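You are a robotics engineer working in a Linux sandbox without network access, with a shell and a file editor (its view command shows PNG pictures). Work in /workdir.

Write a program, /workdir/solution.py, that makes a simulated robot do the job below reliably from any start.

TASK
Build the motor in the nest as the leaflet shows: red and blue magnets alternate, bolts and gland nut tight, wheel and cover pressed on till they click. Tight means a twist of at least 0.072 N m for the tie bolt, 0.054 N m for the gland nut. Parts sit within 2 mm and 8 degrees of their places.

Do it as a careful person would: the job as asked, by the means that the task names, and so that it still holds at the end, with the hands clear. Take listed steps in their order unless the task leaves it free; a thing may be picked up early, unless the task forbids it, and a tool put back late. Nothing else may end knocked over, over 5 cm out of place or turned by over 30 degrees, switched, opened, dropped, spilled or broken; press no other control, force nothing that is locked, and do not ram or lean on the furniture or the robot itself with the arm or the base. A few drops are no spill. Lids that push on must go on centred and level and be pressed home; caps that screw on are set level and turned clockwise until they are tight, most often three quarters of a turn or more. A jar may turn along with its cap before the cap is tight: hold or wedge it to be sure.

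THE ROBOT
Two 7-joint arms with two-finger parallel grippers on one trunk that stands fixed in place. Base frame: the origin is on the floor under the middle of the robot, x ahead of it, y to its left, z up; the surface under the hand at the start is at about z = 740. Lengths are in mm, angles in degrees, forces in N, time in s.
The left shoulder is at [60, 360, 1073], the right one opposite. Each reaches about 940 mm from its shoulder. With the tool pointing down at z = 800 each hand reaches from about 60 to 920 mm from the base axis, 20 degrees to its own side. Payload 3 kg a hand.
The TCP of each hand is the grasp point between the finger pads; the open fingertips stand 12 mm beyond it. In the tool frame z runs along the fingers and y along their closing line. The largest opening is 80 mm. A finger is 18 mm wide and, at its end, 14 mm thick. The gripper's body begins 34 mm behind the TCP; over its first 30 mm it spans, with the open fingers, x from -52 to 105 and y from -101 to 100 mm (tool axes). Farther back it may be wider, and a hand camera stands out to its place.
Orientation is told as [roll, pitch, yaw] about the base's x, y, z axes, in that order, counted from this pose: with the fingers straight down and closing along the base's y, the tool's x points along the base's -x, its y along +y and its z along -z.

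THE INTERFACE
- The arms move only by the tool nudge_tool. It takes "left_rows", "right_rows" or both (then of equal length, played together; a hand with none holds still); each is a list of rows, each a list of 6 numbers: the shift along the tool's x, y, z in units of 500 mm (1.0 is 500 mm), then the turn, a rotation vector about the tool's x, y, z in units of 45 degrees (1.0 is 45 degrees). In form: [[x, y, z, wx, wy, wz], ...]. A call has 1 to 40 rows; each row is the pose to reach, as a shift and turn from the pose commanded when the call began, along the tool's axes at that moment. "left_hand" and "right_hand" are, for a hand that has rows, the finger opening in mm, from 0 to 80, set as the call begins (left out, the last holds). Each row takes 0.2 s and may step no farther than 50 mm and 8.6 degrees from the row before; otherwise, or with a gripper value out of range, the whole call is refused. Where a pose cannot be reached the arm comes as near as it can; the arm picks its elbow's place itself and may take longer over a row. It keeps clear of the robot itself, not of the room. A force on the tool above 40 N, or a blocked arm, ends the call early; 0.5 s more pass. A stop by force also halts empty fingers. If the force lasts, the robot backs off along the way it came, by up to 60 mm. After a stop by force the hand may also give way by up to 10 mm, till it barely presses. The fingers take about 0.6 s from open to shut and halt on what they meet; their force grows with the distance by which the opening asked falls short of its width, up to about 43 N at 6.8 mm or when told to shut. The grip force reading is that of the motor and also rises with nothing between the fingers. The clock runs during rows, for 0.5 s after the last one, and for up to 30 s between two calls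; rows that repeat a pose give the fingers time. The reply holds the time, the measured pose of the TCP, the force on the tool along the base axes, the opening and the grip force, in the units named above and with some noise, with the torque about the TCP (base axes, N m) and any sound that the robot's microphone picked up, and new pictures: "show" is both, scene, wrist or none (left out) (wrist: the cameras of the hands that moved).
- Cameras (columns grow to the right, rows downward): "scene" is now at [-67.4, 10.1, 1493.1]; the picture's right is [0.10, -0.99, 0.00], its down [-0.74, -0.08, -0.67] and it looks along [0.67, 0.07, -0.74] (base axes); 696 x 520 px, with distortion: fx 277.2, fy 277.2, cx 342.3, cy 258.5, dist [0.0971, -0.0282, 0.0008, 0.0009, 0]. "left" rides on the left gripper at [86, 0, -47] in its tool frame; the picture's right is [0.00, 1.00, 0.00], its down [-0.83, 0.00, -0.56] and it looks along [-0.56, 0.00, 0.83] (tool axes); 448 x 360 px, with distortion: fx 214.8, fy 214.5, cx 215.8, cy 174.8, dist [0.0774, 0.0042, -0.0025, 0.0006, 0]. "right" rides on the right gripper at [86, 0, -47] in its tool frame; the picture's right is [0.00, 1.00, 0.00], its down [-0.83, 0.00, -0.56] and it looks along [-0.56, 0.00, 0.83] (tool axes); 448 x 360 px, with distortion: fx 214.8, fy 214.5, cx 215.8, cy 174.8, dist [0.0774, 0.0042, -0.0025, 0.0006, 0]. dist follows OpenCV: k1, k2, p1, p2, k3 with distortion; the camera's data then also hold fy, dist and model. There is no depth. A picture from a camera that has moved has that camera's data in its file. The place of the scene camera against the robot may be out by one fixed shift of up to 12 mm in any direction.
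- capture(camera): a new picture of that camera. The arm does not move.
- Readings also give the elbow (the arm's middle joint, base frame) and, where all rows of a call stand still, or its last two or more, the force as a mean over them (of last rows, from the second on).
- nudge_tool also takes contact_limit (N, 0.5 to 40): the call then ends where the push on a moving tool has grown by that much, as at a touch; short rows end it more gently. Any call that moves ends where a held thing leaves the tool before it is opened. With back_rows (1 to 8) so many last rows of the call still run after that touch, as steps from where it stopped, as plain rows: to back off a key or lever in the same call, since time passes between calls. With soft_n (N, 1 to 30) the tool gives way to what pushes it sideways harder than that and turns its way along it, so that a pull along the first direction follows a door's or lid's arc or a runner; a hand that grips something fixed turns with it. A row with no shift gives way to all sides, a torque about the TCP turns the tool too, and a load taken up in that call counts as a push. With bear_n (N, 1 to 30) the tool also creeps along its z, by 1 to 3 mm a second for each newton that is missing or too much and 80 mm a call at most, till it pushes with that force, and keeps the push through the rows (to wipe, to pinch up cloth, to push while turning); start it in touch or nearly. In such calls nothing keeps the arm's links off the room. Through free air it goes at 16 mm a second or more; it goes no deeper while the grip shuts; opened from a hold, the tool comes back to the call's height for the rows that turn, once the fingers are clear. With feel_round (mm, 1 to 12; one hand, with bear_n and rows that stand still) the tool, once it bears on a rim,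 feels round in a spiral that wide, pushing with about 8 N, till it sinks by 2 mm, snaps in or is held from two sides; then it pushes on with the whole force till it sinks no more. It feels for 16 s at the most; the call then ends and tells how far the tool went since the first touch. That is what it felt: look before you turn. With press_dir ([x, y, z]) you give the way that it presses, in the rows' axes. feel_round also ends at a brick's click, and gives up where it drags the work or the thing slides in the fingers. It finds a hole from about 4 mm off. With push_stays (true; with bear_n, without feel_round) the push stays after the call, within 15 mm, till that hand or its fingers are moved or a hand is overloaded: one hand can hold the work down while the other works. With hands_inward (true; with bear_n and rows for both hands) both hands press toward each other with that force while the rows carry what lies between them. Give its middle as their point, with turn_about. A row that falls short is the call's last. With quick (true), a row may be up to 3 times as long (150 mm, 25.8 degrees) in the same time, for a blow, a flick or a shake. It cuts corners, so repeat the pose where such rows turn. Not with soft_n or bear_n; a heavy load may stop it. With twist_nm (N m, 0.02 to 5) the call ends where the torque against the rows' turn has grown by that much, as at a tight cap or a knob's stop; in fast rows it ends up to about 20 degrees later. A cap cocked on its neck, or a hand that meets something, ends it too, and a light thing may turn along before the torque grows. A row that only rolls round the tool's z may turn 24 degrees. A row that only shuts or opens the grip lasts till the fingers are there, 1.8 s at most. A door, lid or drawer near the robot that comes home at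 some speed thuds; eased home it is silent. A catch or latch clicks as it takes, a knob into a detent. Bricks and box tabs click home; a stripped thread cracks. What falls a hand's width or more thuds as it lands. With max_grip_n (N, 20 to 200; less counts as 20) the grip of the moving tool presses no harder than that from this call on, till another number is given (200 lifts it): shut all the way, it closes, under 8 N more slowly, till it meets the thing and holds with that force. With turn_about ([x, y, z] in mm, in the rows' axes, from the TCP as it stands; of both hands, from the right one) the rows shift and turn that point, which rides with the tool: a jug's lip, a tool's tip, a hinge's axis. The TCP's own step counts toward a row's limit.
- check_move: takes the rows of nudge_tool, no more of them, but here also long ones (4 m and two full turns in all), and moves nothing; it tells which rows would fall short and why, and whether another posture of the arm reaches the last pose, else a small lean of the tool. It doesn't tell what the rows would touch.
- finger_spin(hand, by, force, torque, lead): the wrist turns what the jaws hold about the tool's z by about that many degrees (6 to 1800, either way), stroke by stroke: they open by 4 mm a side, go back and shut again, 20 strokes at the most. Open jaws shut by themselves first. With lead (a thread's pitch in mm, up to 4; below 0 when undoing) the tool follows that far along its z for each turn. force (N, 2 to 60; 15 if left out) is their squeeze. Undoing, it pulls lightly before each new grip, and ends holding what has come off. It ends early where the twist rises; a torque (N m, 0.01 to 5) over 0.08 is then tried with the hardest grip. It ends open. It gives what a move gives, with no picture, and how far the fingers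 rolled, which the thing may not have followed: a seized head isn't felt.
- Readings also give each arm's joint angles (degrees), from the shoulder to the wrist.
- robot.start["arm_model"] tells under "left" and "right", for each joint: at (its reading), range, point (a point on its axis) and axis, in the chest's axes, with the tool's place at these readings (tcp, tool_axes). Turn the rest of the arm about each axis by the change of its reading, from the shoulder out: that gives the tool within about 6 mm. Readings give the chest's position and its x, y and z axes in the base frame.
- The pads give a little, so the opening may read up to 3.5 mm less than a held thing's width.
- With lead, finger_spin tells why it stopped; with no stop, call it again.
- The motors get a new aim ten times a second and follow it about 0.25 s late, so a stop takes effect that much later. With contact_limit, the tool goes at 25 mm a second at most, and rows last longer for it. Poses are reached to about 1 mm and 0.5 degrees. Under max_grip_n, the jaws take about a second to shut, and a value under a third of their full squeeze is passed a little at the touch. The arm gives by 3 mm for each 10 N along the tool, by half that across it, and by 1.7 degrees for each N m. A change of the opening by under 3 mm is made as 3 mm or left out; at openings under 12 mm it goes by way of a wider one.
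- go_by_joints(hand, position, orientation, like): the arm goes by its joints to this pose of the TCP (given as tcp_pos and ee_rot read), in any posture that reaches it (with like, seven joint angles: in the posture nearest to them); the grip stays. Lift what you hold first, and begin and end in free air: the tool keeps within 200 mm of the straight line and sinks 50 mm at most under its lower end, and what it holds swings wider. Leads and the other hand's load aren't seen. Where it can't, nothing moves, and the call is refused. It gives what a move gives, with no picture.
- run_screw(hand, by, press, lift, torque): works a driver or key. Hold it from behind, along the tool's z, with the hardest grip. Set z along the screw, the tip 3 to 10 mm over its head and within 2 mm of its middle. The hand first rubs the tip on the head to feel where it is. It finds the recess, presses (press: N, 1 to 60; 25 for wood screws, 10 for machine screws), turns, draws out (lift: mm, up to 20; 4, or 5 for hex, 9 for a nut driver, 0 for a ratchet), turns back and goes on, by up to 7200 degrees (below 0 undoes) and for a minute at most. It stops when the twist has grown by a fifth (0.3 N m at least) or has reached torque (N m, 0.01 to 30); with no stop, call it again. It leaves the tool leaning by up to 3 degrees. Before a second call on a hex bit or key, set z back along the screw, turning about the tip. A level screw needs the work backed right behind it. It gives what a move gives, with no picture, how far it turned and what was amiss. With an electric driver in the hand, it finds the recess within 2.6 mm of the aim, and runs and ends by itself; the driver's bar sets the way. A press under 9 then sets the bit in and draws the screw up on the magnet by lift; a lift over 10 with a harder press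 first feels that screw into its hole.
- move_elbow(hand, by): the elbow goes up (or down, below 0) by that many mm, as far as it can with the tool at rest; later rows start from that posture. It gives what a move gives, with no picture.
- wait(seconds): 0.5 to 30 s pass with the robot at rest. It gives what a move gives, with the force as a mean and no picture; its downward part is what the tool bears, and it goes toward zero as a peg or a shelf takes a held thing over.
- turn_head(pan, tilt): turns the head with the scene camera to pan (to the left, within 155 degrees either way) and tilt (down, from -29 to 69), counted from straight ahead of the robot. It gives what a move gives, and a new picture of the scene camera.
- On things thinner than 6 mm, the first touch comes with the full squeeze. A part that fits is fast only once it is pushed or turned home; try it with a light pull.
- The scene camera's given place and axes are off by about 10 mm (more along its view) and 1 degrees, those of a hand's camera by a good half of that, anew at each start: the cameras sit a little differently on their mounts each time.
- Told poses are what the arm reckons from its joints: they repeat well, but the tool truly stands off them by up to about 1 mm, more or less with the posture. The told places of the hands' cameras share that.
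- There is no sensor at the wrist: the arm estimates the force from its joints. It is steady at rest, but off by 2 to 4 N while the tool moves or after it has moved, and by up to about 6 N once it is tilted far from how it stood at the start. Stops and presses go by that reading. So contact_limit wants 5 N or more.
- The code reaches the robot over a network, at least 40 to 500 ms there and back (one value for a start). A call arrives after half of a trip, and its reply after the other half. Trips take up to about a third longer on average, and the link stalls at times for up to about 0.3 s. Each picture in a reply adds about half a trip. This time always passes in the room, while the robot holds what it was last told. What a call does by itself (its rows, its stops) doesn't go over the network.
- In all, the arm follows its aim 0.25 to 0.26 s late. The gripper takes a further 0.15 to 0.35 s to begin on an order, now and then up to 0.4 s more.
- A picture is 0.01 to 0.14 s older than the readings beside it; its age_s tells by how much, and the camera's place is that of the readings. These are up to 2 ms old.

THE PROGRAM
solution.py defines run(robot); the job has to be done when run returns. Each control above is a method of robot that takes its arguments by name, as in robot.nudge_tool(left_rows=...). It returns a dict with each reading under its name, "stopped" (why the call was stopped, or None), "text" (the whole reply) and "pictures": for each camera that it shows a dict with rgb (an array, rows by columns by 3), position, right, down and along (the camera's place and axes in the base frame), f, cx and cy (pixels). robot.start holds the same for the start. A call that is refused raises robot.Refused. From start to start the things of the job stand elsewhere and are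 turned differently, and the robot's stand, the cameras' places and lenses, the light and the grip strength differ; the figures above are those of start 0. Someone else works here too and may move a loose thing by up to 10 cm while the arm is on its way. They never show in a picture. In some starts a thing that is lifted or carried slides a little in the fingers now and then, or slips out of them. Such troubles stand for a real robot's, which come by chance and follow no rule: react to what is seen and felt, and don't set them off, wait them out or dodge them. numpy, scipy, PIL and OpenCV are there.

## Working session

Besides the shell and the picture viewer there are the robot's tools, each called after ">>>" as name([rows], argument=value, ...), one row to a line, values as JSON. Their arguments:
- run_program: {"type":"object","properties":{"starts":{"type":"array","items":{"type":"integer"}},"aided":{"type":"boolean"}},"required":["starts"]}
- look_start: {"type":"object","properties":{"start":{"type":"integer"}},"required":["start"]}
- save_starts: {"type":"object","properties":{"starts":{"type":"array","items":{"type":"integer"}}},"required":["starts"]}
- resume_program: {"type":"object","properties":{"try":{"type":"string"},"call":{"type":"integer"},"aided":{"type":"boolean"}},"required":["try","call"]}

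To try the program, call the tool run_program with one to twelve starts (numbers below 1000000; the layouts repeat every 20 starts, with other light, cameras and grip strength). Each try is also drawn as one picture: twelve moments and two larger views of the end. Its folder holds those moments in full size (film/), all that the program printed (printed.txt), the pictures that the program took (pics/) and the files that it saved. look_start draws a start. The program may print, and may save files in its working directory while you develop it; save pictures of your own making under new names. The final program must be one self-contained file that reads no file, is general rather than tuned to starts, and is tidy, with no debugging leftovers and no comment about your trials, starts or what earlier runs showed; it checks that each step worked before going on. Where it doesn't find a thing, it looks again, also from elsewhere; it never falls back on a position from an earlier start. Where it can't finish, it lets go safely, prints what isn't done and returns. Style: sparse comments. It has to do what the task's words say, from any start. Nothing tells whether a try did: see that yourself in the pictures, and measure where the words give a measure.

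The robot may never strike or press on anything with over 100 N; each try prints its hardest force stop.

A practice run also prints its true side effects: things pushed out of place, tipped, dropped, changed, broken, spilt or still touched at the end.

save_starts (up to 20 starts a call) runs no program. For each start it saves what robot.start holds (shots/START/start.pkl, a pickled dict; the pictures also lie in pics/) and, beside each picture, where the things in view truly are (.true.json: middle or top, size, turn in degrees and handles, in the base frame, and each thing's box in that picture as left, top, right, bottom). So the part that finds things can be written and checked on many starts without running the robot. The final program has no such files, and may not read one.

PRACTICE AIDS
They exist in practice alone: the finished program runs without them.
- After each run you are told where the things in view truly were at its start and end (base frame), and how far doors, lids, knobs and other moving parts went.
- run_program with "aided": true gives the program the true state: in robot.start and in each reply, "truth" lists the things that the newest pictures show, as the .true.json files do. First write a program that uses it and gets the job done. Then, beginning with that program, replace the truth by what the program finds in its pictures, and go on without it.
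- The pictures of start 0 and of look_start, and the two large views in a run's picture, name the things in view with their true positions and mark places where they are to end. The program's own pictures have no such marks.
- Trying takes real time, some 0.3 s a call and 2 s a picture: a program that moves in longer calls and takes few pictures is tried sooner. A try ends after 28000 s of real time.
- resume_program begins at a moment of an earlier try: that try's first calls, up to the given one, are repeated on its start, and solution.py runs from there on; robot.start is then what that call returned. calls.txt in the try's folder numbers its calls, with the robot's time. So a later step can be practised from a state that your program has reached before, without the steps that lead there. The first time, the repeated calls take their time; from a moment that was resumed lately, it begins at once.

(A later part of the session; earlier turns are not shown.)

```bash
cd /workdir/dev; cat v3_arm.py v4_bench.py
```

```text
# ---------------------------------------------------------------- arms

TABLE = 740.0
MOUNT = pose(85.8, 0, -47.3) @ pose(yaw=90, roll=-34.27)
WRIST_BACK, WRIST_OUT, UPPER_ARM, FOREARM, STRETCH = 207.0, 88.0, 326.6, 392.8, 712.0

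# The hand in the tool's frame.
PALM = Shape(Slab(box(22, 101), -64, -34), Slab(box(11, 20, -41), -64, -34), Slab(box(18, 16, 88), -75, -33),
             Slab(box(25, 8, 47), -80, -58))
CUFF = Shape(Slab(box(32, 103), -105, -64), Slab(box(11, 20, -41), -105, -64), Slab(Disc(50), -265, -105))
HAND_SKIN = np.vstack([PALM.skin(11), CUFF.skin(30)])

# The wrist and the forearm's underside: back along the forearm, toward the robot's middle, up.
WRIST_SKIN = np.array([(x, y, z) for y in range(-68, 137, 34) for x, z in Disc(61).p[::2]]
                      + [(x, y, z) for x, low, high in ((45, -20, 135), (85, 0, 125), (125, -10, 110), (165, -50, 90), (210, -60, 70))
                         for y, z in zip(np.linspace(low, high, 5), (-30, -56, -60, -56, -30))])


@functools.lru_cache(None)
def fingers(gap, grown=0.0):
    steps = ((9, 0, 14.6, 6, 12), (9, 0, 18, -6, 6), (9.5, 4, 21, -14, -6), (10.5, 4, 26, -34, -14))
    return Shape(*(Slab(box(a + grown, (outer - inner) / 2 + grown, 0, side * (gap + inner + outer) / 2), z0, z1 + grown / 2)
                   for side in (-1, 1) for a, inner, outer, z0, z1 in steps))


def hand_at(T, gap):
    return [(shape, T) for shape in (fingers(round(gap), 1.0), PALM, CUFF)]


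def heading(T):
    return yaw_of(T @ DOWN)


def lean(T):
    return tilt_of(T @ DOWN)


class Trouble(Exception):
    """A step did not go as it should; it may be tried again."""


class Arm:
    """One arm. Its poses are in the frame that its camera's reported place defines."""

    def __init__(self, robot, side):
        self.robot, self.side = robot, side
        self.sign = 1 if side == "left" else -1
        start = robot.start
        model = start["arm_model"][side]
        chest, axes = np.array(start["chest position"]), np.array(start["chest axes"])
        self.pivots, self.axes = chest + model["point"] @ axes, model["axis"] @ axes
        self.zero, self.limits, self.shoulder = np.array(model["at"]), np.array(model["range"]).T, self.pivots[0]
        self.end = pose(*chest + model["tcp"] @ axes)
        self.end[:3, :3] = Rotation.from_matrix((model["tool_axes"] @ axes).T).as_matrix()
        self.home = pose(360, self.sign * 380, 1090) @ DOWN
        self.fix, self.shift, self.bias = np.eye(4), np.zeros(3), np.zeros(3)
        self.part = self.grasp = self.hold = None
        self.clicks, self.cramped = 0, False
        self.read(start)
        self.aim = self.told.copy()
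        self.opening = self.gap

    def read(self, reply):
        key = self.side + "_"
        roll, pitch, yaw = reply[key + "ee_rot"]
        self.told = pose(*reply[key + "tcp_pos"], yaw, roll, pitch) @ DOWN
        self.force = np.array(reply[key + "contact_force"], float)
        self.gap, self.joints = reply[key + "finger_gap"], np.array(reply[key + "joint angles"])
        self.reply = reply
        self.clicks += any("heard" in line and ("click" in line or "snap" in line) for line in reply["text"].splitlines())
        return reply

    @property
    def tool(self):
        return shifted(self.told, *-self.bias)

    @property
    def target(self):
        return shifted(self.aim, *-self.bias)

    @property
    def load(self):
        """The pose of the part in the hand."""
        return self.tool @ inv(self.grasp)

    def chain(self, joints):
        """The tool's pose and the joints' pivots and axes at these angles."""
        turns = Rotation.from_rotvec(self.axes * (joints - self.zero)[:, None], degrees=True).as_matrix()
        T, pivots, axes = np.eye(4), [], []
        for turn, pivot, axis in zip(turns, self.pivots, self.axes):
            pivots.append(apply(T, pivot))
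            axes.append(T[:3, :3] @ axis)
            T = T @ np.block([[turn, (pivot - turn @ pivot)[:, None]], [0, 0, 0, 1]])
        return T @ self.end, np.array(pivots), np.array(axes)

    def posture(self, T):
        """Joint angles for this pose with the elbow well up, or None."""
        joints = easy = np.array([-self.sign * self.bearing(T), 10, 0, 115, 0, 60, np.clip(self.swing(T), -190, 100)])
        stiff = 0.002 * np.array([0.3, 0.1, 2.0, 0.1, 0.5, 0.1, 0.02])
        for _ in range(40):
            now, pivots, axes = self.chain(joints)
            J = np.vstack([np.radians(np.cross(axes, now[:3, 3] - pivots)).T, 4 * axes.T])
            error = np.r_[T[:3, 3] - now[:3, 3], 4 * untwist(T @ inv(now))[3:]]
            step = np.linalg.solve(J.T @ J + np.diag(stiff + 0.02), J.T @ error + stiff * (easy - joints))
            joints = np.clip(joints + step / max(1, np.abs(step).max() / 25), self.limits[0] + 6, self.limits[1] - 6)
            if np.abs(step).max() < 0.3:
                break
        return joints if np.linalg.norm(error) < 3 else None

    def bearing(self, T):
        return np.degrees(np.arctan2(T[..., 1, 3] - self.shoulder[1], T[..., 0, 3] - self.shoulder[0]))

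    def swing(self, T):
        """The last joint's angle for this pose, about: it can go from -209 to 119."""
        return wrap(self.sign * (heading(T) - self.bearing(T)) + 45) - 45

    def wrist(self, T):
        axis = T[..., :3, 2]
        centre = T[..., :3, 3] - WRIST_BACK * axis
        return centre + WRIST_OUT * square_to(self.shoulder - centre, axis)

    def stretch(self, T):
        return np.linalg.norm(self.wrist(T) - self.shoulder, axis=-1)

    def forearm(self, wrist):
        """The way from the wrist back along the forearm, with the elbow up."""
        d = self.shoulder - wrist
        far = np.linalg.norm(d, axis=-1, keepdims=True)
        angle = np.arccos(np.clip((FOREARM ** 2 + far ** 2 - UPPER_ARM ** 2) / (2 * FOREARM * far), -1, 1)) + np.radians(12.1)
        return d / far * np.cos(angle) + square_to(UP, d / far) * np.sin(angle)

    def bend(self, T):
        """The sixth joint's angle for this pose with the elbow up, about: it can go down to -33."""
        wrist = self.wrist(T)
        out = unit((wrist - self.shoulder) * (1, 1, 0))
        hand, arm = (np.arctan2((way * out).sum(-1), way[..., 2]) for way in (T[..., :3, 2], -self.forearm(wrist)))
        return wrap(np.degrees(hand - arm))

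    def strain(self, T):
        """How awkward the pose is for this arm; endless where it is out of reach."""
        stretch, swing, across = self.stretch(T), np.abs(self.swing(T) + 45), -self.sign * T[..., 1, 3]
        cost = (0.4 * np.maximum(0, stretch - 690) + 0.004 * stretch + 0.015 * np.abs(self.swing(T))
                + 0.1 * np.maximum(0, swing - 128) + 0.02 * np.maximum(0, across))
        free = (across < 110 + 0.6 * np.maximum(0, T[..., 0, 3] - 430)) & (self.bend(T) > -28)
        return np.where((stretch > 195) & (stretch < STRETCH) & (swing < 152) & free, cost, np.inf)

    def body(self, poses):
        """Points on the hand, the wrist and the forearm."""
        poses = np.asarray(poses)
        axis, wrist = poses[:, :3, 2], self.wrist(poses)
        centre = poses[:, :3, 3] - WRIST_BACK * axis
        bent = (self.bend(poses) > 20)[:, None]
        for _ in range(2):
            wrist = np.where(bent, centre + WRIST_OUT * square_to(self.forearm(wrist), axis), wrist)
        inward = self.sign * unit(np.cross(wrist - centre, axis))
        back = square_to(self.forearm(wrist), inward)
        frame = np.stack([back, inward, self.sign * np.cross(back, inward)], 1)
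        return np.concatenate([spread(poses, HAND_SKIN), wrist[:, None] + WRIST_SKIN @ frame], 1)

    def drawn_in(self, T, spare=4.0):
        """The pose, moved level toward the shoulder as far as the reach demands."""
        back = unit(np.r_[self.shoulder[:2] - T[:2, 3], 0])
        for _ in range(3):
            T = shifted(T, *back * max(0.0, self.stretch(T) - STRETCH + spare))
        return T

    def leaned(self, T, pivot, spare=6.0):
        """The pose, leaned about the pivot toward the shoulder as far as the reach demands."""
        axis = unit(np.cross(UP, self.shoulder - pivot))
        for angle in np.arange(0, 45, 0.5):
            P = about(pivot, axis * angle) @ T
            if self.stretch(P) < STRETCH - spare:
                break
        return P

    def between(self, A, B, step=40.0, turn=7.5):
        """Poses from A to B, turning the way that the wrist allows."""
        spin = self.sign * (self.swing(B) - self.swing(A)) + self.bearing(B) - self.bearing(A)
        lean_a, lean_b = (untwist(pose(yaw=-heading(T)) @ T @ DOWN)[3:] for T in (A, B))
        if abs(wrap(spin)) < 12:
            spin = wrap(spin)
        angle = abs(spin) * (1 + np.radians(max(lean(A), lean(B))) / 3) + np.linalg.norm(lean_b - lean_a)
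        n = int(max(1, np.ceil(np.linalg.norm(B[:3, 3] - A[:3, 3]) / step), np.ceil(angle / turn)))
        return [pose(*A[:3, 3] + s * (B[:3, 3] - A[:3, 3]), heading(A) + s * spin)
                @ twist(np.r_[0, 0, 0, lean_a + s * (lean_b - lean_a)]) @ DOWN for s in np.arange(1, n + 1) / n]

    def rows(self, poses):
        steps = [untwist(inv(self.aim) @ shifted(T, *self.bias)) for T in poses]
        return [[float(v) for v in np.r_[s[:3] / 500, s[3:] / 45]] for s in steps]

    def call(self, name, **arguments):
        """A control that leaves the arm where it has come to."""
        try:
            reply = self.read(getattr(self.robot, name)(hand=self.side, **arguments))
        except self.robot.Refused:
            self.read(self.robot.wait(seconds=0.5))
            raise
        finally:
            self.aim = self.told.copy()
        self.check_hold()
        return reply

    def play(self, poses, gap=None, rest=0, show=False, **options):
        """Runs through the poses; returns the reason if the arm was stopped on the way."""
        poses = [shifted(T, *self.bias) for T in poses]
        poses += [poses[-1]] * rest
        if gap is not None:
            self.opening = options[self.side + "_hand"] = float(np.clip(gap, 0, 80))
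        stopped = None
        while poses and not stopped:
            steps = [untwist(inv(self.aim) @ T) for T in poses[:40]]
            n = next((i for i, s in enumerate(steps) if np.linalg.norm(s[3:]) > 120), len(steps))
            if show and n == len(poses):
                options["show"] = "wrist"
            options[self.side + "_rows"] = [[float(v) for v in np.r_[s[:3] / 500, s[3:] / 45]] for s in steps[:n]]
            stopped = self.read(self.robot.nudge_tool(**options))["stopped"]
            options.pop(self.side + "_hand", None)
            self.aim, poses = poses[n - 1], poses[n:]
            miss = untwist(inv(self.aim) @ self.told)
            if not stopped and (np.linalg.norm(miss[:3]) > 16 or np.linalg.norm(miss[3:]) > 8) and "bear_n" not in options:
                stopped, self.cramped = "fell short", True
        if stopped or "bear_n" in options:
            self.aim = self.told.copy()
        elif rest >= 2 and np.linalg.norm(self.force) < 5 and "contact_limit" not in options:
            self.aim = self.aim @ twist(miss * (0.8, 0.8, 0.8, 0.5, 0.5, 0.5))
        self.check_hold()
        return stopped

    def check_hold(self):
        if self.part and (self.gap < max(1.0, 0.3 * self.hold.width) or "left the tool" in (self.reply["stopped"] or "")):
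            part, self.part = self.part, None
            part.pose, part.lost = self.load, True
            raise Trouble(f"the {part.name} slipped out of the {self.side} hand")

    def move(self, T, step=40.0, **options):
        return self.play(self.between(self.target, T, step), **options)

    def swing_to(self, T):
        """Goes to T by the joints, which also puts the elbow up again."""
        goal = shifted(T, *self.bias)
        angles = Rotation.from_matrix((goal @ DOWN)[:3, :3]).as_euler("xyz", degrees=True)
        like, self.cramped = self.posture(T), False
        return self.call("go_by_joints", position=goal[:3, 3].tolist(), orientation=angles.tolist(),
                         **({} if like is None else {"like": like.tolist()}))["stopped"]

    def lift_elbow(self):
        """Brings the elbow up again where it has drifted to a side."""
        pivots = self.chain(self.joints)[1]
        axis, out = unit(pivots[5] - pivots[0]), pivots[3] - pivots[0]
        out -= axis * (out @ axis)
        droop, aim = np.linalg.norm(out) * np.hypot(*axis[:2]) - out[2], self.aim
        if droop > (40 if self.part else 12):
            self.call("move_elbow", by=float(droop))
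            self.aim = aim

    def grip(self, gap, rest=3, **options):
        return self.play([self.target], gap=gap, rest=rest, **options)

    def bear(self, force, rest, **options):
        """Pushes straight down with that force."""
        way = {"press_dir": (-self.aim[2, :3]).tolist()} if lean(self.aim) > 2 else {}
        return self.play([self.target], rest=rest, bear_n=force, **way, **options)

    def view(self):
        """The picture that came with the last reply, or a new one."""
        if self.side not in (self.reply.get("pictures") or {}):
            self.play([self.target], rest=2, show=True)
        view = View(self.reply["pictures"][self.side], self.fix, self.shift)
        view.tool = view.told @ inv(MOUNT)
        view.blockers = [(fingers(round(self.gap), 1.0), view.tool)]
        self.bias += 0.7 * (self.told[:3, 3] - view.tool[:3, 3] - self.bias)
        return view


# ---------------------------------------------------------------- moving about the bench

class Bench:
    """What is known to stand where, and moves that keep clear of it."""

    def __init__(self, robot):
        self.robot = robot
        self.arms = [Arm(robot, "left"), Arm(robot, "right")]
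        self.parts = kit()
        self.nest = self.leaflet = None

    def other(self, arm):
        return self.arms[arm is self.arms[0]]

    def things(self, *without):
        return [(shape, self.nest) for shape in FIXTURES] + [
            (p.shape, p.pose) for p in self.parts.values() if p.pose is not None and p not in without]

    def props(self):
        return [(PROPS, self.nest), (LEAFLET, self.nest @ pose(180) if self.leaflet is None else self.leaflet)]

    def around(self, point, *without):
        return [(shape, T) for shape, T in self.things(*without) if shape.distance(apply(inv(T), point)) < 130]

    def goal(self, part):
        """Where the part belongs, judged from the part that it goes onto."""
        T = self.nest @ part.seat
        if part.onto:
            base = self.parts[part.onto]
            seat = self.nest @ base.seat
            turn = yaw_of(inv(seat) @ base.pose)
            B = base.pose @ pose(yaw=-turn + (wrap(turn, base.period) if base.period else 0))
            T = shifted(B, z=seat[2, 3] - B[2, 3]) @ inv(base.seat) @ part.seat
        return T

    def rise(self, points, side, above, *without):
        """How far each set of points has to rise to clear all things by these margins."""
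        x, y, z = np.moveaxis(points, -1, 0)
        need = TABLE + above - z
        low, high = points.min((0, 1)), points.max((0, 1))
        for shape, T in self.things(*without) + self.props() + [(WALLS, self.nest)]:
            for slab in shape.slabs:
                corners = apply(T, slab.points)
                a, b = corners.min(0) - side, corners.max(0) + (side, side, above)
                if (b < low).any() or (a[:2] > high[:2]).any():
                    continue
                near = (z < b[2]) & (x > a[0]) & (x < b[0]) & (y > a[1]) & (y < b[1])
                if near.any():
                    near[near] = hull(corners).outside(points[near]) < side
                    need[near] = np.maximum(need[near], b[2] - z[near])
        return need.max(-1)

    def bulk(self, arm, poses, gap):
        """Points on the hand, its fingers and its load at these poses."""
        points = [fingers(round(gap)).skin(8)]
        if arm.part:
            points.append(apply(inv(arm.grasp), arm.part.shape.skin(8)))
        return np.concatenate([arm.body(poses), spread(poses, np.vstack(points))], 1)

    def route(self, arm, T, gap):
        """Rows that go up, across and down to T; a load is carried no higher than it must be."""
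        A = arm.target
        line = np.array([A] + arm.between(A, T, 10.0, 2.5))
        floor = 25 if arm.part or apart(A, T) < 130 else 135
        poses, z = line, line[:, 2, 3].copy()
        if arm.part and apart(A, T) > 60:
            z[1:-1] = z.min()
        along = np.linspace(0, max(apart(A, T), 4.0 * len(line)), len(line))
        fall = np.maximum(0, np.abs(along[:, None] - along) - 20)
        for _ in range(3):
            poses = np.array([arm.drawn_in(shifted(P, z=h - P[2, 3]), 0) for P, h in zip(line, z)])
            points = self.bulk(arm, poses, gap)
            need = np.maximum(self.rise(points, 12, 14), TABLE + floor - points[..., 2].min(1))
            if arm.part:
                need = np.maximum(need, self.rise(spread(poses @ inv(arm.grasp), arm.part.shape.points), 28, 20))
            z = ((z + np.maximum(need, 0))[None] - fall).max(1)
            z = np.minimum(np.maximum.accumulate(z), np.maximum.accumulate(z[::-1])[::-1])
            if need.max() < 1:
                break
        if z.max() > max(TABLE + 480, A[2, 3] + 1, T[2, 3] + 1):
            raise Trouble(f"the {arm.side} hand has no free way")
        poses = [arm.drawn_in(shifted(P, z=h - P[2, 3]), 0) for P, h in zip(line, z)]
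        step = 30.0 if arm.part else 45.0
        rows = arm.between(A, poses[0], step / 2) + poses[:1] if z[0] > A[2, 3] + 1 else [A]
        for P, following in zip(poses, poses[1:] + [None]):
            jump = following is not None and untwist(inv(rows[-1]) @ following)
            if following is None or np.linalg.norm(jump[:3]) > step or np.linalg.norm(jump[3:]) > 7.7:
                rows += arm.between(rows[-1], P, 48.0, 8.4)
        return rows + (poses[-1:] * 2 + arm.between(poses[-1], T, step / 2) if z[-1] > T[2, 3] + 1 else [T])

    def travel(self, arm, T, gap=None, **options):
        arm.lift_elbow()
        gap = None if arm.part else gap
        rows = self.route(arm, T, max(arm.gap, gap or 0))
        if gap is not None and gap > arm.opening + 1:
            rows = self.clear_first(arm, rows, gap)
        stopped = arm.play(rows, gap=gap, **options)
        if stopped:
            raise Trouble(f"the {arm.side} arm was stopped on its way ({stopped})")

    def clear_first(self, arm, rows, gap):
        """Plays the rows up to where the fingers have room to open that far, and returns the rest."""
        tight = self.rise(spread([arm.target] + rows, fingers(round(gap)).skin(8)), 4, 4) > 0
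        n = min(int(np.argmin(tight)), len(rows) - 1)
        if n:
            arm.play(rows[:n])
        return rows[n:]

    def stand_back(self):
        for arm in self.arms:
            arm.move(shifted(arm.target, z=max(0, 1085 - arm.target[2, 3])), gap=80)
            arm.swing_to(arm.home)

    def send_home(self, arm):
        hang = max(0, apply(inv(arm.grasp), arm.part.shape.points)[:, 2].max() - 12) if arm.part else 0
        home = shifted(arm.home, z=hang)
        if arm.cramped or np.abs(untwist(inv(home) @ arm.tool)).max() > 20:
            if arm.target[2, 3] < 1040 + hang:
                above = arm.drawn_in(pose(*arm.target[:2, 3], 1060 + hang, heading(arm.target)) @ DOWN, 15)
                if arm.play(self.route(arm, above, arm.gap)):
                    arm.move(shifted(arm.target, z=above[2, 3] - arm.target[2, 3]))
            if arm.tool[2, 3] < 1020 + hang:
                raise Trouble(f"the {arm.side} arm cannot get clear")
            arm.swing_to(home)

    def look(self, arm, T, gap=None):
        if arm.cramped or abs(arm.joints[2]) > 70:
            self.send_home(arm)
        self.travel(arm, T, gap, rest=3, show=True)
        return arm.view()

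    def viewpoint(self, arm, point, facing, height=115.0, slant=22.0, *without):
        """A free pose in reach from which the camera sees the point from about that direction and height."""
        poses, costs, things = [], [], self.around(point, *without)
        for turn, extra, less in itertools.product((0, 25, -25, 50, -50, 90, -90), (0, 25, 55, 100, 160), (0, 0.7 * slant)):
            h = height + extra
            ahead = MOUNT[0, 3] - h * np.tan(np.radians(slant - less))
            T = arm.leaned(pose(*point, facing + turn) @ pose(ahead, 0, h + MOUNT[2, 3]) @ DOWN, point)
            poses.append(T)
            costs.append(0.6 * abs(turn) + 0.4 * extra + 0.5 * less + 0.3 * lean(T) + 0.5 * arm.strain(T))
        costs = np.where(self.rise(self.bulk(arm, poses, 80), 15, 16) > 0, np.inf, costs)
        order = [i for i in np.argsort(costs) if np.isfinite(costs[i])]
        if not order:
            raise Trouble(f"the {arm.side} hand cannot get a view")
        open_ones = (i for i in order if unhidden(np.array([point]), (poses[i] @ MOUNT)[:3, 3], things)[0])
        return poses[next(open_ones, order[0])]

    def sideways(self, arm, T):
        """The direction square to the pose's that leaves the wrist most room."""
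        return heading(T) - arm.sign * 90 * np.sign(arm.swing(T) + 45)
```

```bash
cd /workdir/dev; sed -n 225,310p v1_geom.py; cat v5_sight.py
```

```text
        """Points on the surface, about that far apart."""
        points = []
        for s in self.slabs:
            rim = s.outline.rim(step)[0]
            rim = np.vstack([rim, s.outline.p]) if isinstance(s.outline, Poly) else rim
            face = lattice(s.outline.r, step)[:, :2] + s.outline.c
            face = face[s.outline.outside(face) < -1]
            points += [(*p, z) for z in np.linspace(s.z0, s.z1, int((s.z1 - s.z0) / step) + 2) for p in rim]
            points += [(*p, z) for z in (s.z0, s.z1) for p in face]
        points = np.array(points)
        return points[self.distance(points) > -0.5]

    def hides(self, points, eye, grow):
        return np.any([s.hides(points, eye, grow) for s in self.slabs], 0)

    def edges(self, eye):
        """Points, tangents, outward normals and curve numbers of the edges seen from eye."""
        curves = list(self.rims)
        for s in self.slabs:
            if "s" in s.show:
                p, out = s.outline.sides(eye)
                z = np.arange(s.z0 + 1, s.z1 - 0.5, 1.5 * self.step)
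                n = len(p) * len(z)
                curves.append((np.c_[np.repeat(p, len(z), 0), np.tile(z, len(p))], np.tile([0, 0, 1.0], (n, 1)),
                               np.c_[np.repeat(out, len(z), 0), np.zeros(n)]))
        ids = np.concatenate([np.full(len(c[0]), i) for i, c in enumerate(curves)])
        P, T, N = (np.vstack([c[k] for c in curves]) for k in range(3))
        seen = ~self.hides(P, eye, -0.25)
        return P[seen], T[seen], N[seen], ids[seen]


# ---------------------------------------------------------------- pictures

class View:
    """One picture; told is the camera's pose as reported, camera the corrected one."""

    def __init__(self, picture, fix=np.eye(4), shift=0.0):
        self.rgb = picture["rgb"]
        self.image = self.rgb.astype(np.float32)
        self.f = np.array([picture["f"], picture.get("fy", picture["f"])])
        self.c = np.array([picture["cx"], picture["cy"]])
        self.dist = np.array(picture.get("dist", np.zeros(5)), float)
        self.told = np.eye(4)
        axes = np.array([picture["right"], picture["down"], picture["along"]]).T
        self.told[:3, :3] = Rotation.from_matrix(axes).as_matrix()
        self.told[:3, 3] = np.add(picture["position"], shift)
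        self.camera, self.blockers = self.told @ fix, []
        self.size = np.array(self.rgb.shape[1::-1])
        self._fields = {}
        grey = self.image.mean(2)
        soft = np.log(cv2.GaussianBlur(self.image, (0, 0), 0.7) + 4)
        self.tint = soft[..., ::2] - soft[..., 1:2]
        self.noise = max(0.4, 1.48 * np.median(np.abs(cv2.Laplacian(grey, cv2.CV_32F))) / 3.0)

    def correct(self, fix, shift):
        self.told = shifted(self.told, *shift)
        self.camera, self.blockers = self.told @ fix, [(shape, shifted(T, *shift)) for shape, T in self.blockers]

    def pixels(self, q):
        """Pixels of points given in the camera's frame."""
        depth = np.maximum(q[..., 2], 1e-3)
        x, y = np.clip(q[..., 0] / depth, -1.9, 1.9), np.clip(q[..., 1] / depth, -1.9, 1.9)
        k1, k2, p1, p2, k3 = self.dist
        r2 = np.minimum(x * x + y * y, 2.6)
        g = 1 + r2 * (k1 + r2 * (k2 + r2 * k3))
        return np.stack([x * g + 2 * p1 * x * y + p2 * (r2 + 2 * x * x),
                         y * g + p1 * (r2 + 2 * y * y) + 2 * p2 * x * y], -1) * self.f + self.c

    def project(self, points):
        return self.pixels(apply(inv(self.camera), points))

    def colours(self, points, others, image):
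        """What the image holds at those of the points that show."""
        uv = self.project(points)
        return sample(image, uv[self.within(uv) & unhidden(points, self.camera[:3, 3], (*others, *self.blockers))])

    def on_level(self, uv, z):
        K = np.array([[self.f[0], 0, self.c[0]], [0, self.f[1], self.c[1]], [0, 0, 1]])
        n = cv2.undistortPoints(np.asarray(uv, float).reshape(-1, 1, 2), K, self.dist).reshape(-1, 2)
        rays = np.c_[n, np.ones(len(n))] @ self.camera[:3, :3].T
        return self.camera[:3, 3] + rays * (z - self.camera[2, 3]) / np.minimum(rays[:, 2:], -1e-3)

    def within(self, uv, border=3):
        return ((uv >= border) & (uv <= self.size - 1 - border)).all(-1)

    def outline(self, things, grow=0):


# ---------------------------------------------------------------- seeing

LEVELS = (2, 4.5, 7, 10, 14, *range(18, 160, 4))


def attitudes(part, cloud, upright):
    """The turns in which to try the part on a cloud."""
    period = part.plug[1] if part.plug else part.period
    level = [pose(yaw=a) for a in range(0, period or 1, 10)]
    if upright:
        return level
    offsets = cloud - cloud.mean(0)
    x, y, z = np.linalg.eigh(offsets.T @ offsets)[1][:, -1]
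    along, slope = np.degrees(np.arctan2(y, x)), np.degrees(np.arccos(np.clip(z, -1, 1)))
    axes = [(along + a, 90) for a in range(0, 180 if part.flips else 360, 12)] + [(along, slope), (along + 180, 180 - slope)]
    axes += [(a, tilt) for a in range(0, 360, 30) for tilt in ((25, 55) if part.flips else (25, 55, 125, 155))]
    turns = [pose(yaw=a, pitch=tilt) @ pose(yaw=spin) for a, tilt in axes
             for spin in range(0, period or 1, 90 if tilt == 90 or period > 90 else 30)]
    return turns + level + ([] if part.flips else [R @ pose(roll=180) for R in level])


class Sight(Bench):
    def find_nest(self):
        """A first place for the nest, from the pale fixtures on the green mat in the scene camera's picture."""
        g = lattice(450, 6.0)
        tops = np.max([np.where(s.outline.outside(g) < -3, s.z1, 0) for shape in FIXTURES for s in shape.slabs], 0)
        gap = np.min([s.outline.outside(g) for shape in FIXTURES for s in shape.slabs], 0)
        pale, green = (g + tops[:, None] * UP)[tops > 0][::4], g[(gap > 8) & (gap < 30) & (g[:, 0] < 60)][::8]
        shifts = lattice(260, 5.0) + (640, 50, TABLE)
        for pan, tilt in ((0, 48), (12, 42), (-12, 54)):
            view = View(self.robot.turn_head(pan=pan, tilt=tilt)["pictures"]["scene"])
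            red = view.tint[..., 0] - np.median(sample(view.tint[..., 0], view.project(shifts[None, ::7])))
            red, found = np.clip(red / 0.25, 0, 1), []
            for yaw in range(-12, 13, 3):
                on, off = (sample(red, view.project(shifts[:, None] + apply(pose(yaw=yaw), p))).mean(1) for p in (pale, green))
                found.append(((on - off).max(), *shifts[(on - off).argmax()], yaw))
            score, *place = max(found)
            if score > 0.45:
                return pose(*place)
        raise Trouble("the nest is not in sight")

    def find_leaflet(self, views):
        """Its foot is where none of the views shows the mat."""
        step, g = 4.0, lattice(520, 4.0)
        bare = np.zeros(len(g), bool)
        for view in views:
            uv = view.project(apply(self.nest, g))
            mat = np.median(view.tint[view.tint[..., 0] < np.percentile(view.tint[..., 0], 25)], 0)
            bare |= (np.linalg.norm(sample(view.tint, uv) - mat, axis=-1) < 0.12) & view.within(uv)
        bare = bare.reshape(261, 261).T.astype(np.float32)
        inside, outside = (box(200 + d, 210 + d, 200).rim(12)[0] for d in (-4, 4))
        shifts, found = lattice(200, step)[:, :2] + (220, 0), []
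        for yaw in range(-30, 31, 2):
            a, b = (sample(bare, (shifts[:, None] + p[p[:, 0] < 120] @ pose(yaw=yaw)[:2, :2].T) / step + 130).mean(1)
                    for p in (outside, inside))
            found.append(((a - b).max(), *shifts[(a - b).argmax()], 0, yaw))
        score, *place = max(found)
        if score > 0.4:
            self.leaflet = self.nest @ pose(*place)

    def on_bench(self, points):
        x, y, _ = np.moveaxis(apply(inv(self.nest), points), -1, 0)
        return (x > -335) & (x < 400) & (np.abs(y) < 628)

    def strangers(self, view):
        """For each pixel: 1 where something unknown shows, -1 on the bare mat or a bare fixture, 0 where it is not told."""
        fixtures = [(shape, self.nest) for shape in FIXTURES]
        known = view.outline(self.things()[len(FIXTURES):] + view.blockers + self.props(), 2)
        known |= view.outline([(NEST_PLATE, self.nest)], 2) & ~view.outline([(Shape(NEST.slabs[1]), self.nest)], -2)
        near, within = view.outline(fixtures, 3), view.outline(fixtures, -2) & ~known
        uv = np.mgrid[:view.size[1]:4, :view.size[0]:4][::-1].transpose(1, 2, 0) + 1.5
        known |= ~np.kron(self.on_bench(view.on_level(uv, TABLE)).reshape(uv.shape[:2]), np.ones((4, 4), bool))
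        bare = ~known & ~near
        mat = np.median(view.tint[bare], 0) if bare.sum() > 3000 else np.array([-0.25, -0.2])
        pale = np.median(view.tint[within], 0) - mat if within.sum() > 300 else np.array([0.3, -0.07])
        off = view.tint - mat
        off -= (near * np.clip(off @ pale / (pale @ pale), 0, 1.1))[..., None] * pale
        return np.where(known, 0, np.where(np.linalg.norm(off, axis=2) > 0.135, 1, -1)).astype(np.int8)

    def lumps(self, views, centre, span, step, heights):
        """Clouds of points, largest first, at which the views agree that something unknown stands."""
        points = lattice(span, step, heights) + (*centre[:2], TABLE)
        masks = [cv2.dilate(self.strangers(view).astype(np.float32), np.ones((2, 2))) for view in views]

        def votes(q):
            return np.array([sample(mask, uv) * view.within(uv) for mask, view, uv in
                             ((m, v, v.project(q)) for m, v in zip(masks, views))])

        kept = np.concatenate([(votes(q) > 0.4).sum(0) >= 2 for q in np.array_split(points, 20)]) & self.on_bench(points)
        things = self.things() + self.props()
        for shape, T in things:
            kept[kept] = shape.distance(apply(inv(T), points[kept])) > 1
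        q = points[kept]
        vote = votes(q)
        for row, view in zip(vote, views):
            row[row != 0] *= unhidden(q[row != 0], view.camera[:3, 3], things)
        kept[kept] = (vote > 0.4).sum(0) >= 2 + 3 * (vote < -0.6).sum(0)
        side = int(np.sqrt(len(points) / len(heights)))
        labels, count = ndimage.label(kept.reshape(side, side, -1), np.ones((3, 3, 3)))
        clouds = [points[kept][labels.ravel()[kept] == i + 1] for i in range(count)]
        return sorted(clouds, key=len, reverse=True)

    def overview(self, arm, height=300):
        """Pictures of this arm's half of the bench."""
        self.send_home(self.other(arm))
        views = []
        for x, y, turn in ((-200, 130, 0), (-200, 400, 0), (60, 420, 0), (80, 130, 0), (-30, 330, -90), (-30, 250, 90)):
            T = pose(*apply(self.nest, (x, arm.sign * y, height)), turn * arm.sign) @ DOWN
            views.append(self.look(arm, arm.drawn_in(T, 12), 80))
        return views

    def calibrate(self, arm):
        """Finds how the hand's camera sits, and the nest as this arm sees it; returns an overview."""
        self.send_home(self.other(arm))
        views = []
        for turn, height, ahead, tip in ((0, 230, -60, 0), (0, 160, -15, 0), (95, 160, -15, 0), (-80, 160, -15, 0),
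                                         (-80, 175, -15, 20), (-80, 175, -15, -18), (-170, 160, -15, 0), (-170, 215, 20, 0)):
            centre = pose(*self.nest[:2, 3], TABLE + 40, arm.bearing(self.nest) + arm.sign * turn)
            views.append(self.look(arm, arm.drawn_in(centre @ pose(pitch=tip) @ pose(ahead, 0, height - 40) @ DOWN), 80))
            if len(views) == 1 and arm is self.arms[0]:
                self.nest = scan(views, NEST, [self.nest], lattice(66, 2.0), blur=1.6)[0][1]
        marks = np.array([(0, 0, 40), (40, 40, 40), (-40, 40, 40), (0, -40, 40)])
        seen = [view.project(apply(scan([view], NEST, [self.nest], lattice(26, 2.0), blur=1.6)[0][1], marks)) for view in views]
        sigma = np.array([6, 6, 6, 0.8, 0.8, 0.8, 20, 20, 0.7, 3])

        def place(x, view):
            return inv(view.told @ twist(x[:6])) @ self.nest @ pose(*x[6:])

        def misfit(x):
            return np.concatenate([(v.pixels(apply(place(x, v), marks)) - uv).ravel() / 2 for v, uv in zip(views, seen)]
                                  + [x / sigma])

        first = least_squares(misfit, np.zeros(10), loss="cauchy").x
        first = refine(views, NEST, place, np.zeros(10), sigma / 4, (), (7, 5, 4, 3, 2), first, 0.15).x
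        overview = self.overview(arm)
        fit = refine(views + overview, NEST, place, np.zeros(10), sigma / 4, (), (3, 2, 1.5, 1.5), first, 0.15)
        if fit.score < 0.4:
            raise Trouble(f"the {arm.side} camera could not be checked against the nest")
        arm.fix, found = twist(fit.x[:6]), self.nest @ pose(*fit.x[6:])
        if arm is self.arms[0]:
            self.nest = shifted(found, z=TABLE - found[2, 3])
        change = self.nest[:3, 3] - found[:3, 3]
        arm.shift, arm.bias = arm.shift + change, arm.bias - change
        for view in overview:
            view.correct(arm.fix, change)
        return overview

    def look_round(self, point, height, count, *without):
        """Views of the point from up to four sides, by the arm that is best placed."""
        arm = min(self.arms, key=lambda a: np.linalg.norm(a.shoulder - point) + 0.15 * np.linalg.norm(a.tool[:3, 3] - point))
        self.send_home(self.other(arm))
        facing = arm.bearing(pose(*point))
        return [self.look(arm, self.viewpoint(arm, point, facing + arm.sign * turn, height, 22, *without), 80)
                for turn in ((0, -90, -170, 85) if count < 4 else (85, 0, -90, -170))[:count]]

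    def recognise(self, part, views, cloud, upright):
        """The pose at the cloud in which the part matches the views best."""
        centre, others = cloud.mean(0), self.around(cloud.mean(0), part)
        poses = np.array([pose(*centre) @ R @ pose(*-part.shape.middle) for R in attitudes(part, cloud, upright)])
        poses[:, 2, 3] += TABLE - spread(poses, part.shape.points)[..., 2].min(1)
        ups = self.rise(spread(poses, part.shape.skin(6)), -2, 0, part)
        poses = [*poses, *(shifted(T, z=up) for T, up in zip(poses, ups) if up > 1.5)]
        found = [T for _, T in scan(views, part.shape, poses, lattice(24 if upright else 10, 1.5), others)]
        resting = [T for T in found if abs(wrap(tilt_of(T), 90)) < 0.5][:2 if upright else 6]
        fits = [settle(views, part.shape, T, (2, 2, 0.2, 0.6, 0.6, 5), others) for T in resting]
        for T in [] if upright else found[:6]:
            fits.append(settle(views, part.shape, T, (2, 2, 2, 8, 8, 8), others, windows=(5, 4, 3, 2, 1.5, 1.5)))
            fits[-1].score -= 0.06
        most = max(1, *(fit.count for fit in fits))
        for fit in fits:
            skin = apply(fit.pose, part.shape.skin(4))
            buried = np.any([skin[:, 2] < TABLE - 3] + [shape.distance(apply(inv(T), skin)) < -2 for shape, T in others], 0)
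            fit.score = min(fit.score, 0.3 + (fit.score - 0.3) * fit.count / most) - buried.mean()
        best = max(fits, key=lambda fit: fit.score)
        told = np.concatenate([self.strangers(view)[view.outline([(part.shape, best.pose)])] for view in views])
        best.score *= min(1, 3 * (told > 0).sum() / max(30, (told != 0).sum()))
        return best

    def examine(self, cloud):
        """Views from close by of a thing that may lie anyhow, and its cloud as they show it."""
        for _ in range(2):
            centre = cloud.mean(0)
            views = self.look_round(centre, 150, 3)
            cloud = max(self.lumps(views, centre, 90, 2.5, LEVELS) or [cloud],
                        key=lambda near: np.exp(-np.linalg.norm(near - centre, axis=1) / 15).sum())
            if np.linalg.norm(cloud.mean(0) - centre) < 25:
                break
        return views, cloud

    def identify(self, parts, clouds, views, upright):
        """Looks at one cloud after another till each of the parts has turned up; returns those that have not."""
        fits, best = [], []
        for cloud in clouds:
            try:
                close, cloud = (self.look_round(np.r_[cloud.mean(0)[:2], TABLE + 15], 200, 2), cloud) if upright else self.examine(cloud)
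            except Trouble:
                continue
            fits.append([(self.recognise(part, close, cloud, upright), close) for part in parts])
            scores = np.array([[fit.score for fit, _ in row] for row in fits])
            best = [(parts[j], *fits[i][j]) for i, j in zip(*linear_sum_assignment(scores, True)) if scores[i, j] > 0.36]
            if len(best) == len(parts) and min(fit.score for _, fit, _ in best) > 0.5:
                break
        for part, fit, _ in best:
            part.pose, part.lost = fit.pose, False
        for part, _, close in best:
            if part.plug:
                part.oriented = upright
                part.oriented = self.orient(part, close + views)
        return [part for part in parts if part.pose is None or part.lost]

    def orient(self, part, views):
        """Turns the part's pose to where its white connector shows; false if the views do not tell."""
        middle, period = part.plug
        spot = np.array([(0, y, z) for y in (-4, 0, 4) for z in (-2, 2)]) + middle
        others = [(Shape(part.shape.slabs[0]), part.pose), *self.around(part.middle, part)]
        flips = [np.eye(4), part.flip][:1 + (part.shape is STATOR and not part.oriented)]

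        def shine(T):
            rgb = np.vstack([view.colours(apply(T, spot), others, view.image) for view in views])
            return max(1.0, np.median(2 * rgb[:, 0] - rgb[:, 1])) if len(rgb) > 3 else 0.0

        faces = sorted((max((part.pose @ pose(yaw=turn) @ F for F in flips), key=shine) for turn in range(0, 360, period)), key=shine)
        least, *_, second, first = map(shine, faces)
        sure = first > (1.25 * second + 4 if least else 1.8 * second + 10)
        if sure:
            part.pose = faces[-1]
        return sure

    def redness(self, views, points):
        """Well over 0 where these points look red, well under 0 where they look blue."""
        tints = np.vstack([view.colours(points, (), view.tint) for view in views])
        return float(np.median(tints @ (1, -1))) if len(tints) else 0.0

    def in_slot(self, magnet, views):
        """Whether the magnet's end shows in its colour, flush with the rotor."""
        rotor = self.parts["rotor"].pose
        grey = apply(rotor, [(*c, 77.3) for d in (8, 9, 10) for c in corners(d)])
        end = apply(self.goal(magnet), [(x, 0, 30.3) for x in range(-3, 4)])
        views = [view for view in views if unhidden(end[3:4], view.camera[:3, 3], [(Shape(*ROTOR.slabs[-2:]), rotor)])[0]]
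        return bool(views) and (self.redness(views, end) - self.redness(views, grey) - 0.05) * magnet.colour > 0.25

    def follow(self, part, views, others):
        """Corrects the pose of a part in the motor, which may have been pushed or turned a little."""
        turns = [part.pose @ pose(yaw=a) for a in (range(-21, 22, 3) if part.shape is ROTOR else (0,))]
        found = scan(views, part.shape, turns, lattice(1, 0.5), others)
        T = max(found, key=lambda f: f[0] - 0.001 * abs(yaw_of(inv(part.pose) @ f[1])))[1]
        T = settle(views, part.shape, T, (0.4, 0.4, 0.3, 0.5, 0.5, 2), others, windows=(3, 2, 1.5, 1.5)).pose
        part.pose = shifted(T, z=part.pose[2, 3] - T[2, 3])

    def survey(self):
        self.stand_back()
        self.nest = self.find_nest()
        views = [view for arm in self.arms for view in self.calibrate(arm)]
        self.find_leaflet(views)
        for part in self.parts.values():
            part.pose = None if part.home is None else self.nest @ part.home
        missing = [part for part in self.parts.values() if part.pose is None]
        for height in (None, 340, 270):
            views = [view for arm in self.arms for view in self.overview(arm, height)] if height else views
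            clouds = self.lumps(views, self.nest[:3, 3], 640, 4, (3, 9, 16, 26, 40, 56, 72))[:len(missing) + 5]
            clouds[:len(missing)] = sorted(clouds[:len(missing)], key=lambda cloud: cloud[0, 1])
            missing = self.identify(missing, clouds, views, height != 270)
            if not missing:
                return
        raise Trouble(f"the {missing[0].name} was not found")

    def find(self, part):
        """Looks for a lost part: round where it was last, then all over the bench."""
        last = part.pose
        middle = apply(last, part.shape.middle)
        try:
            views = self.look_round(np.r_[middle[:2], TABLE + 20], 210, 4, part)
            for place in (part.seat, part.home):
                part.pose = last if place is None else self.goal(part) if place is part.seat else self.nest @ place
                slotted = part.shape is MAGNET and place is part.seat
                if place is not None and np.linalg.norm((part.middle - middle)[:2]) < 70 and (
                        self.in_slot(part, views) if slotted else self.confirm(part, views, 3, 0.5)):
                    part.lost = False
                    return
            for span, step, height in ((150, 2.5, 0), (640, 4, 300), (640, 4, 260)):
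                part.pose = None
                if height:
                    views = [view for arm in self.arms for view in self.overview(arm, height)]
                clouds = self.lumps(views, self.nest[:3, 3] if height else middle, span, step,
                                    LEVELS[:5] + LEVELS[5:21:2] if height else LEVELS)
                if not self.identify([part], clouds[:5], views, False):
                    return
        finally:
            part.pose = last if part.lost else part.pose
        raise Trouble(f"the {part.name} was not found")

    def face(self, part):
        """The point of the part to aim the camera at."""
        points = apply(part.pose, part.shape.points)
        return np.r_[part.middle[:2], max(part.middle[2], points[:, 2].max() - 20)]

    def confirm(self, part, views, span, least=0.3, keep=False):
        """Corrects the part's pose from the views; false if they do not show it within the span. With keep, the pose
        stays, and a part that other things hide passes."""
        others = self.around(part.middle, part)
        turns = np.arange(-(span // 3), span // 3 + 1) * span / 2.5 if part.period and part.shape.radius > 20 and span > 3 else (0,)
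        T = scan(views, part.shape, [part.pose @ pose(yaw=a) for a in turns], lattice(span, 1.0), others)[0][1]
        fit = settle(views, part.shape, T, (1.5, 1.5, 0.5, 0.6, 0.6, 3), others, windows=(3, 2, 1.5, 1.5))
        if fit.score > least and not keep:
            part.pose = fit.pose
        return fit.score > least or keep and fit.count < 30

    def check_grasp(self, arm, view, doubt=False):
        """Corrects the grasp for what the part has moved in the fingers; false if the view does not show it there."""
        shape, others = arm.part.shape, self.around(arm.load[:3, 3])

        def fitted(grasp, sigma):
            fit = refine([view], shape, lambda x, _: inv(view.camera) @ view.tool @ twist(x) @ inv(grasp), np.zeros(6), sigma,
                         others, (3, 2, 1.5, 1.5), slack=0.15)
            fit.pose = grasp @ inv(twist(fit.x))
            return fit

        tight, pads = (0.25, 0.3, 1.0, 0.7, 1.2, 0.5), lattice(8, 4)[:, [0, 2, 1]] + (0, 0, 3.5)
        fits = [fitted(arm.grasp, tight)]
        if doubt or fits[0].score < 0.4:
            for pitches, aside, most, sigma in ((range(-45, 46, 3), 12, 6, (1, 0.3, 1, 0.7, 2, 0.5)), ((0,), 0, 1, tight)):
                turns = [view.tool @ pose(pitch=a) @ inv(arm.grasp) for a in pitches]
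                slides = np.array([(x, 0, z) for x in range(-aside, aside + 1) for z in range(-5, 32)]) @ view.tool[:3, :3].T
                grasps = [inv(T) @ view.tool for _, T in scan([view], shape, turns, slides, others)[:most]]
                fits += [fitted(G, sigma) for G in grasps if shape.distance(apply(G, pads)).min() < 0.5]

        def worth(fit):
            moved = untwist(inv(arm.grasp) @ fit.pose)
            price = 0.06 * (fit is not fits[0]) + 0.02 * min(4, abs(moved[0])) + 0.001 * abs(moved[4])
            return fit.score * min(1, fit.count / max(1, fits[0].count)) ** 0.5 - price

        best = max(fits, key=worth)
        old, new = (apply(inv(G), shape.points) for G in (arm.grasp, best.pose))
        moved = (np.linalg.norm(new - old, axis=1) > 1 + 0.008 * np.linalg.norm(old, axis=1)).any()
        if worth(best) > 0.25 and (moved or doubt):
            arm.grasp = best.pose
        self.verdict = best, fits[1:]
        return worth(best) > 0.25
```

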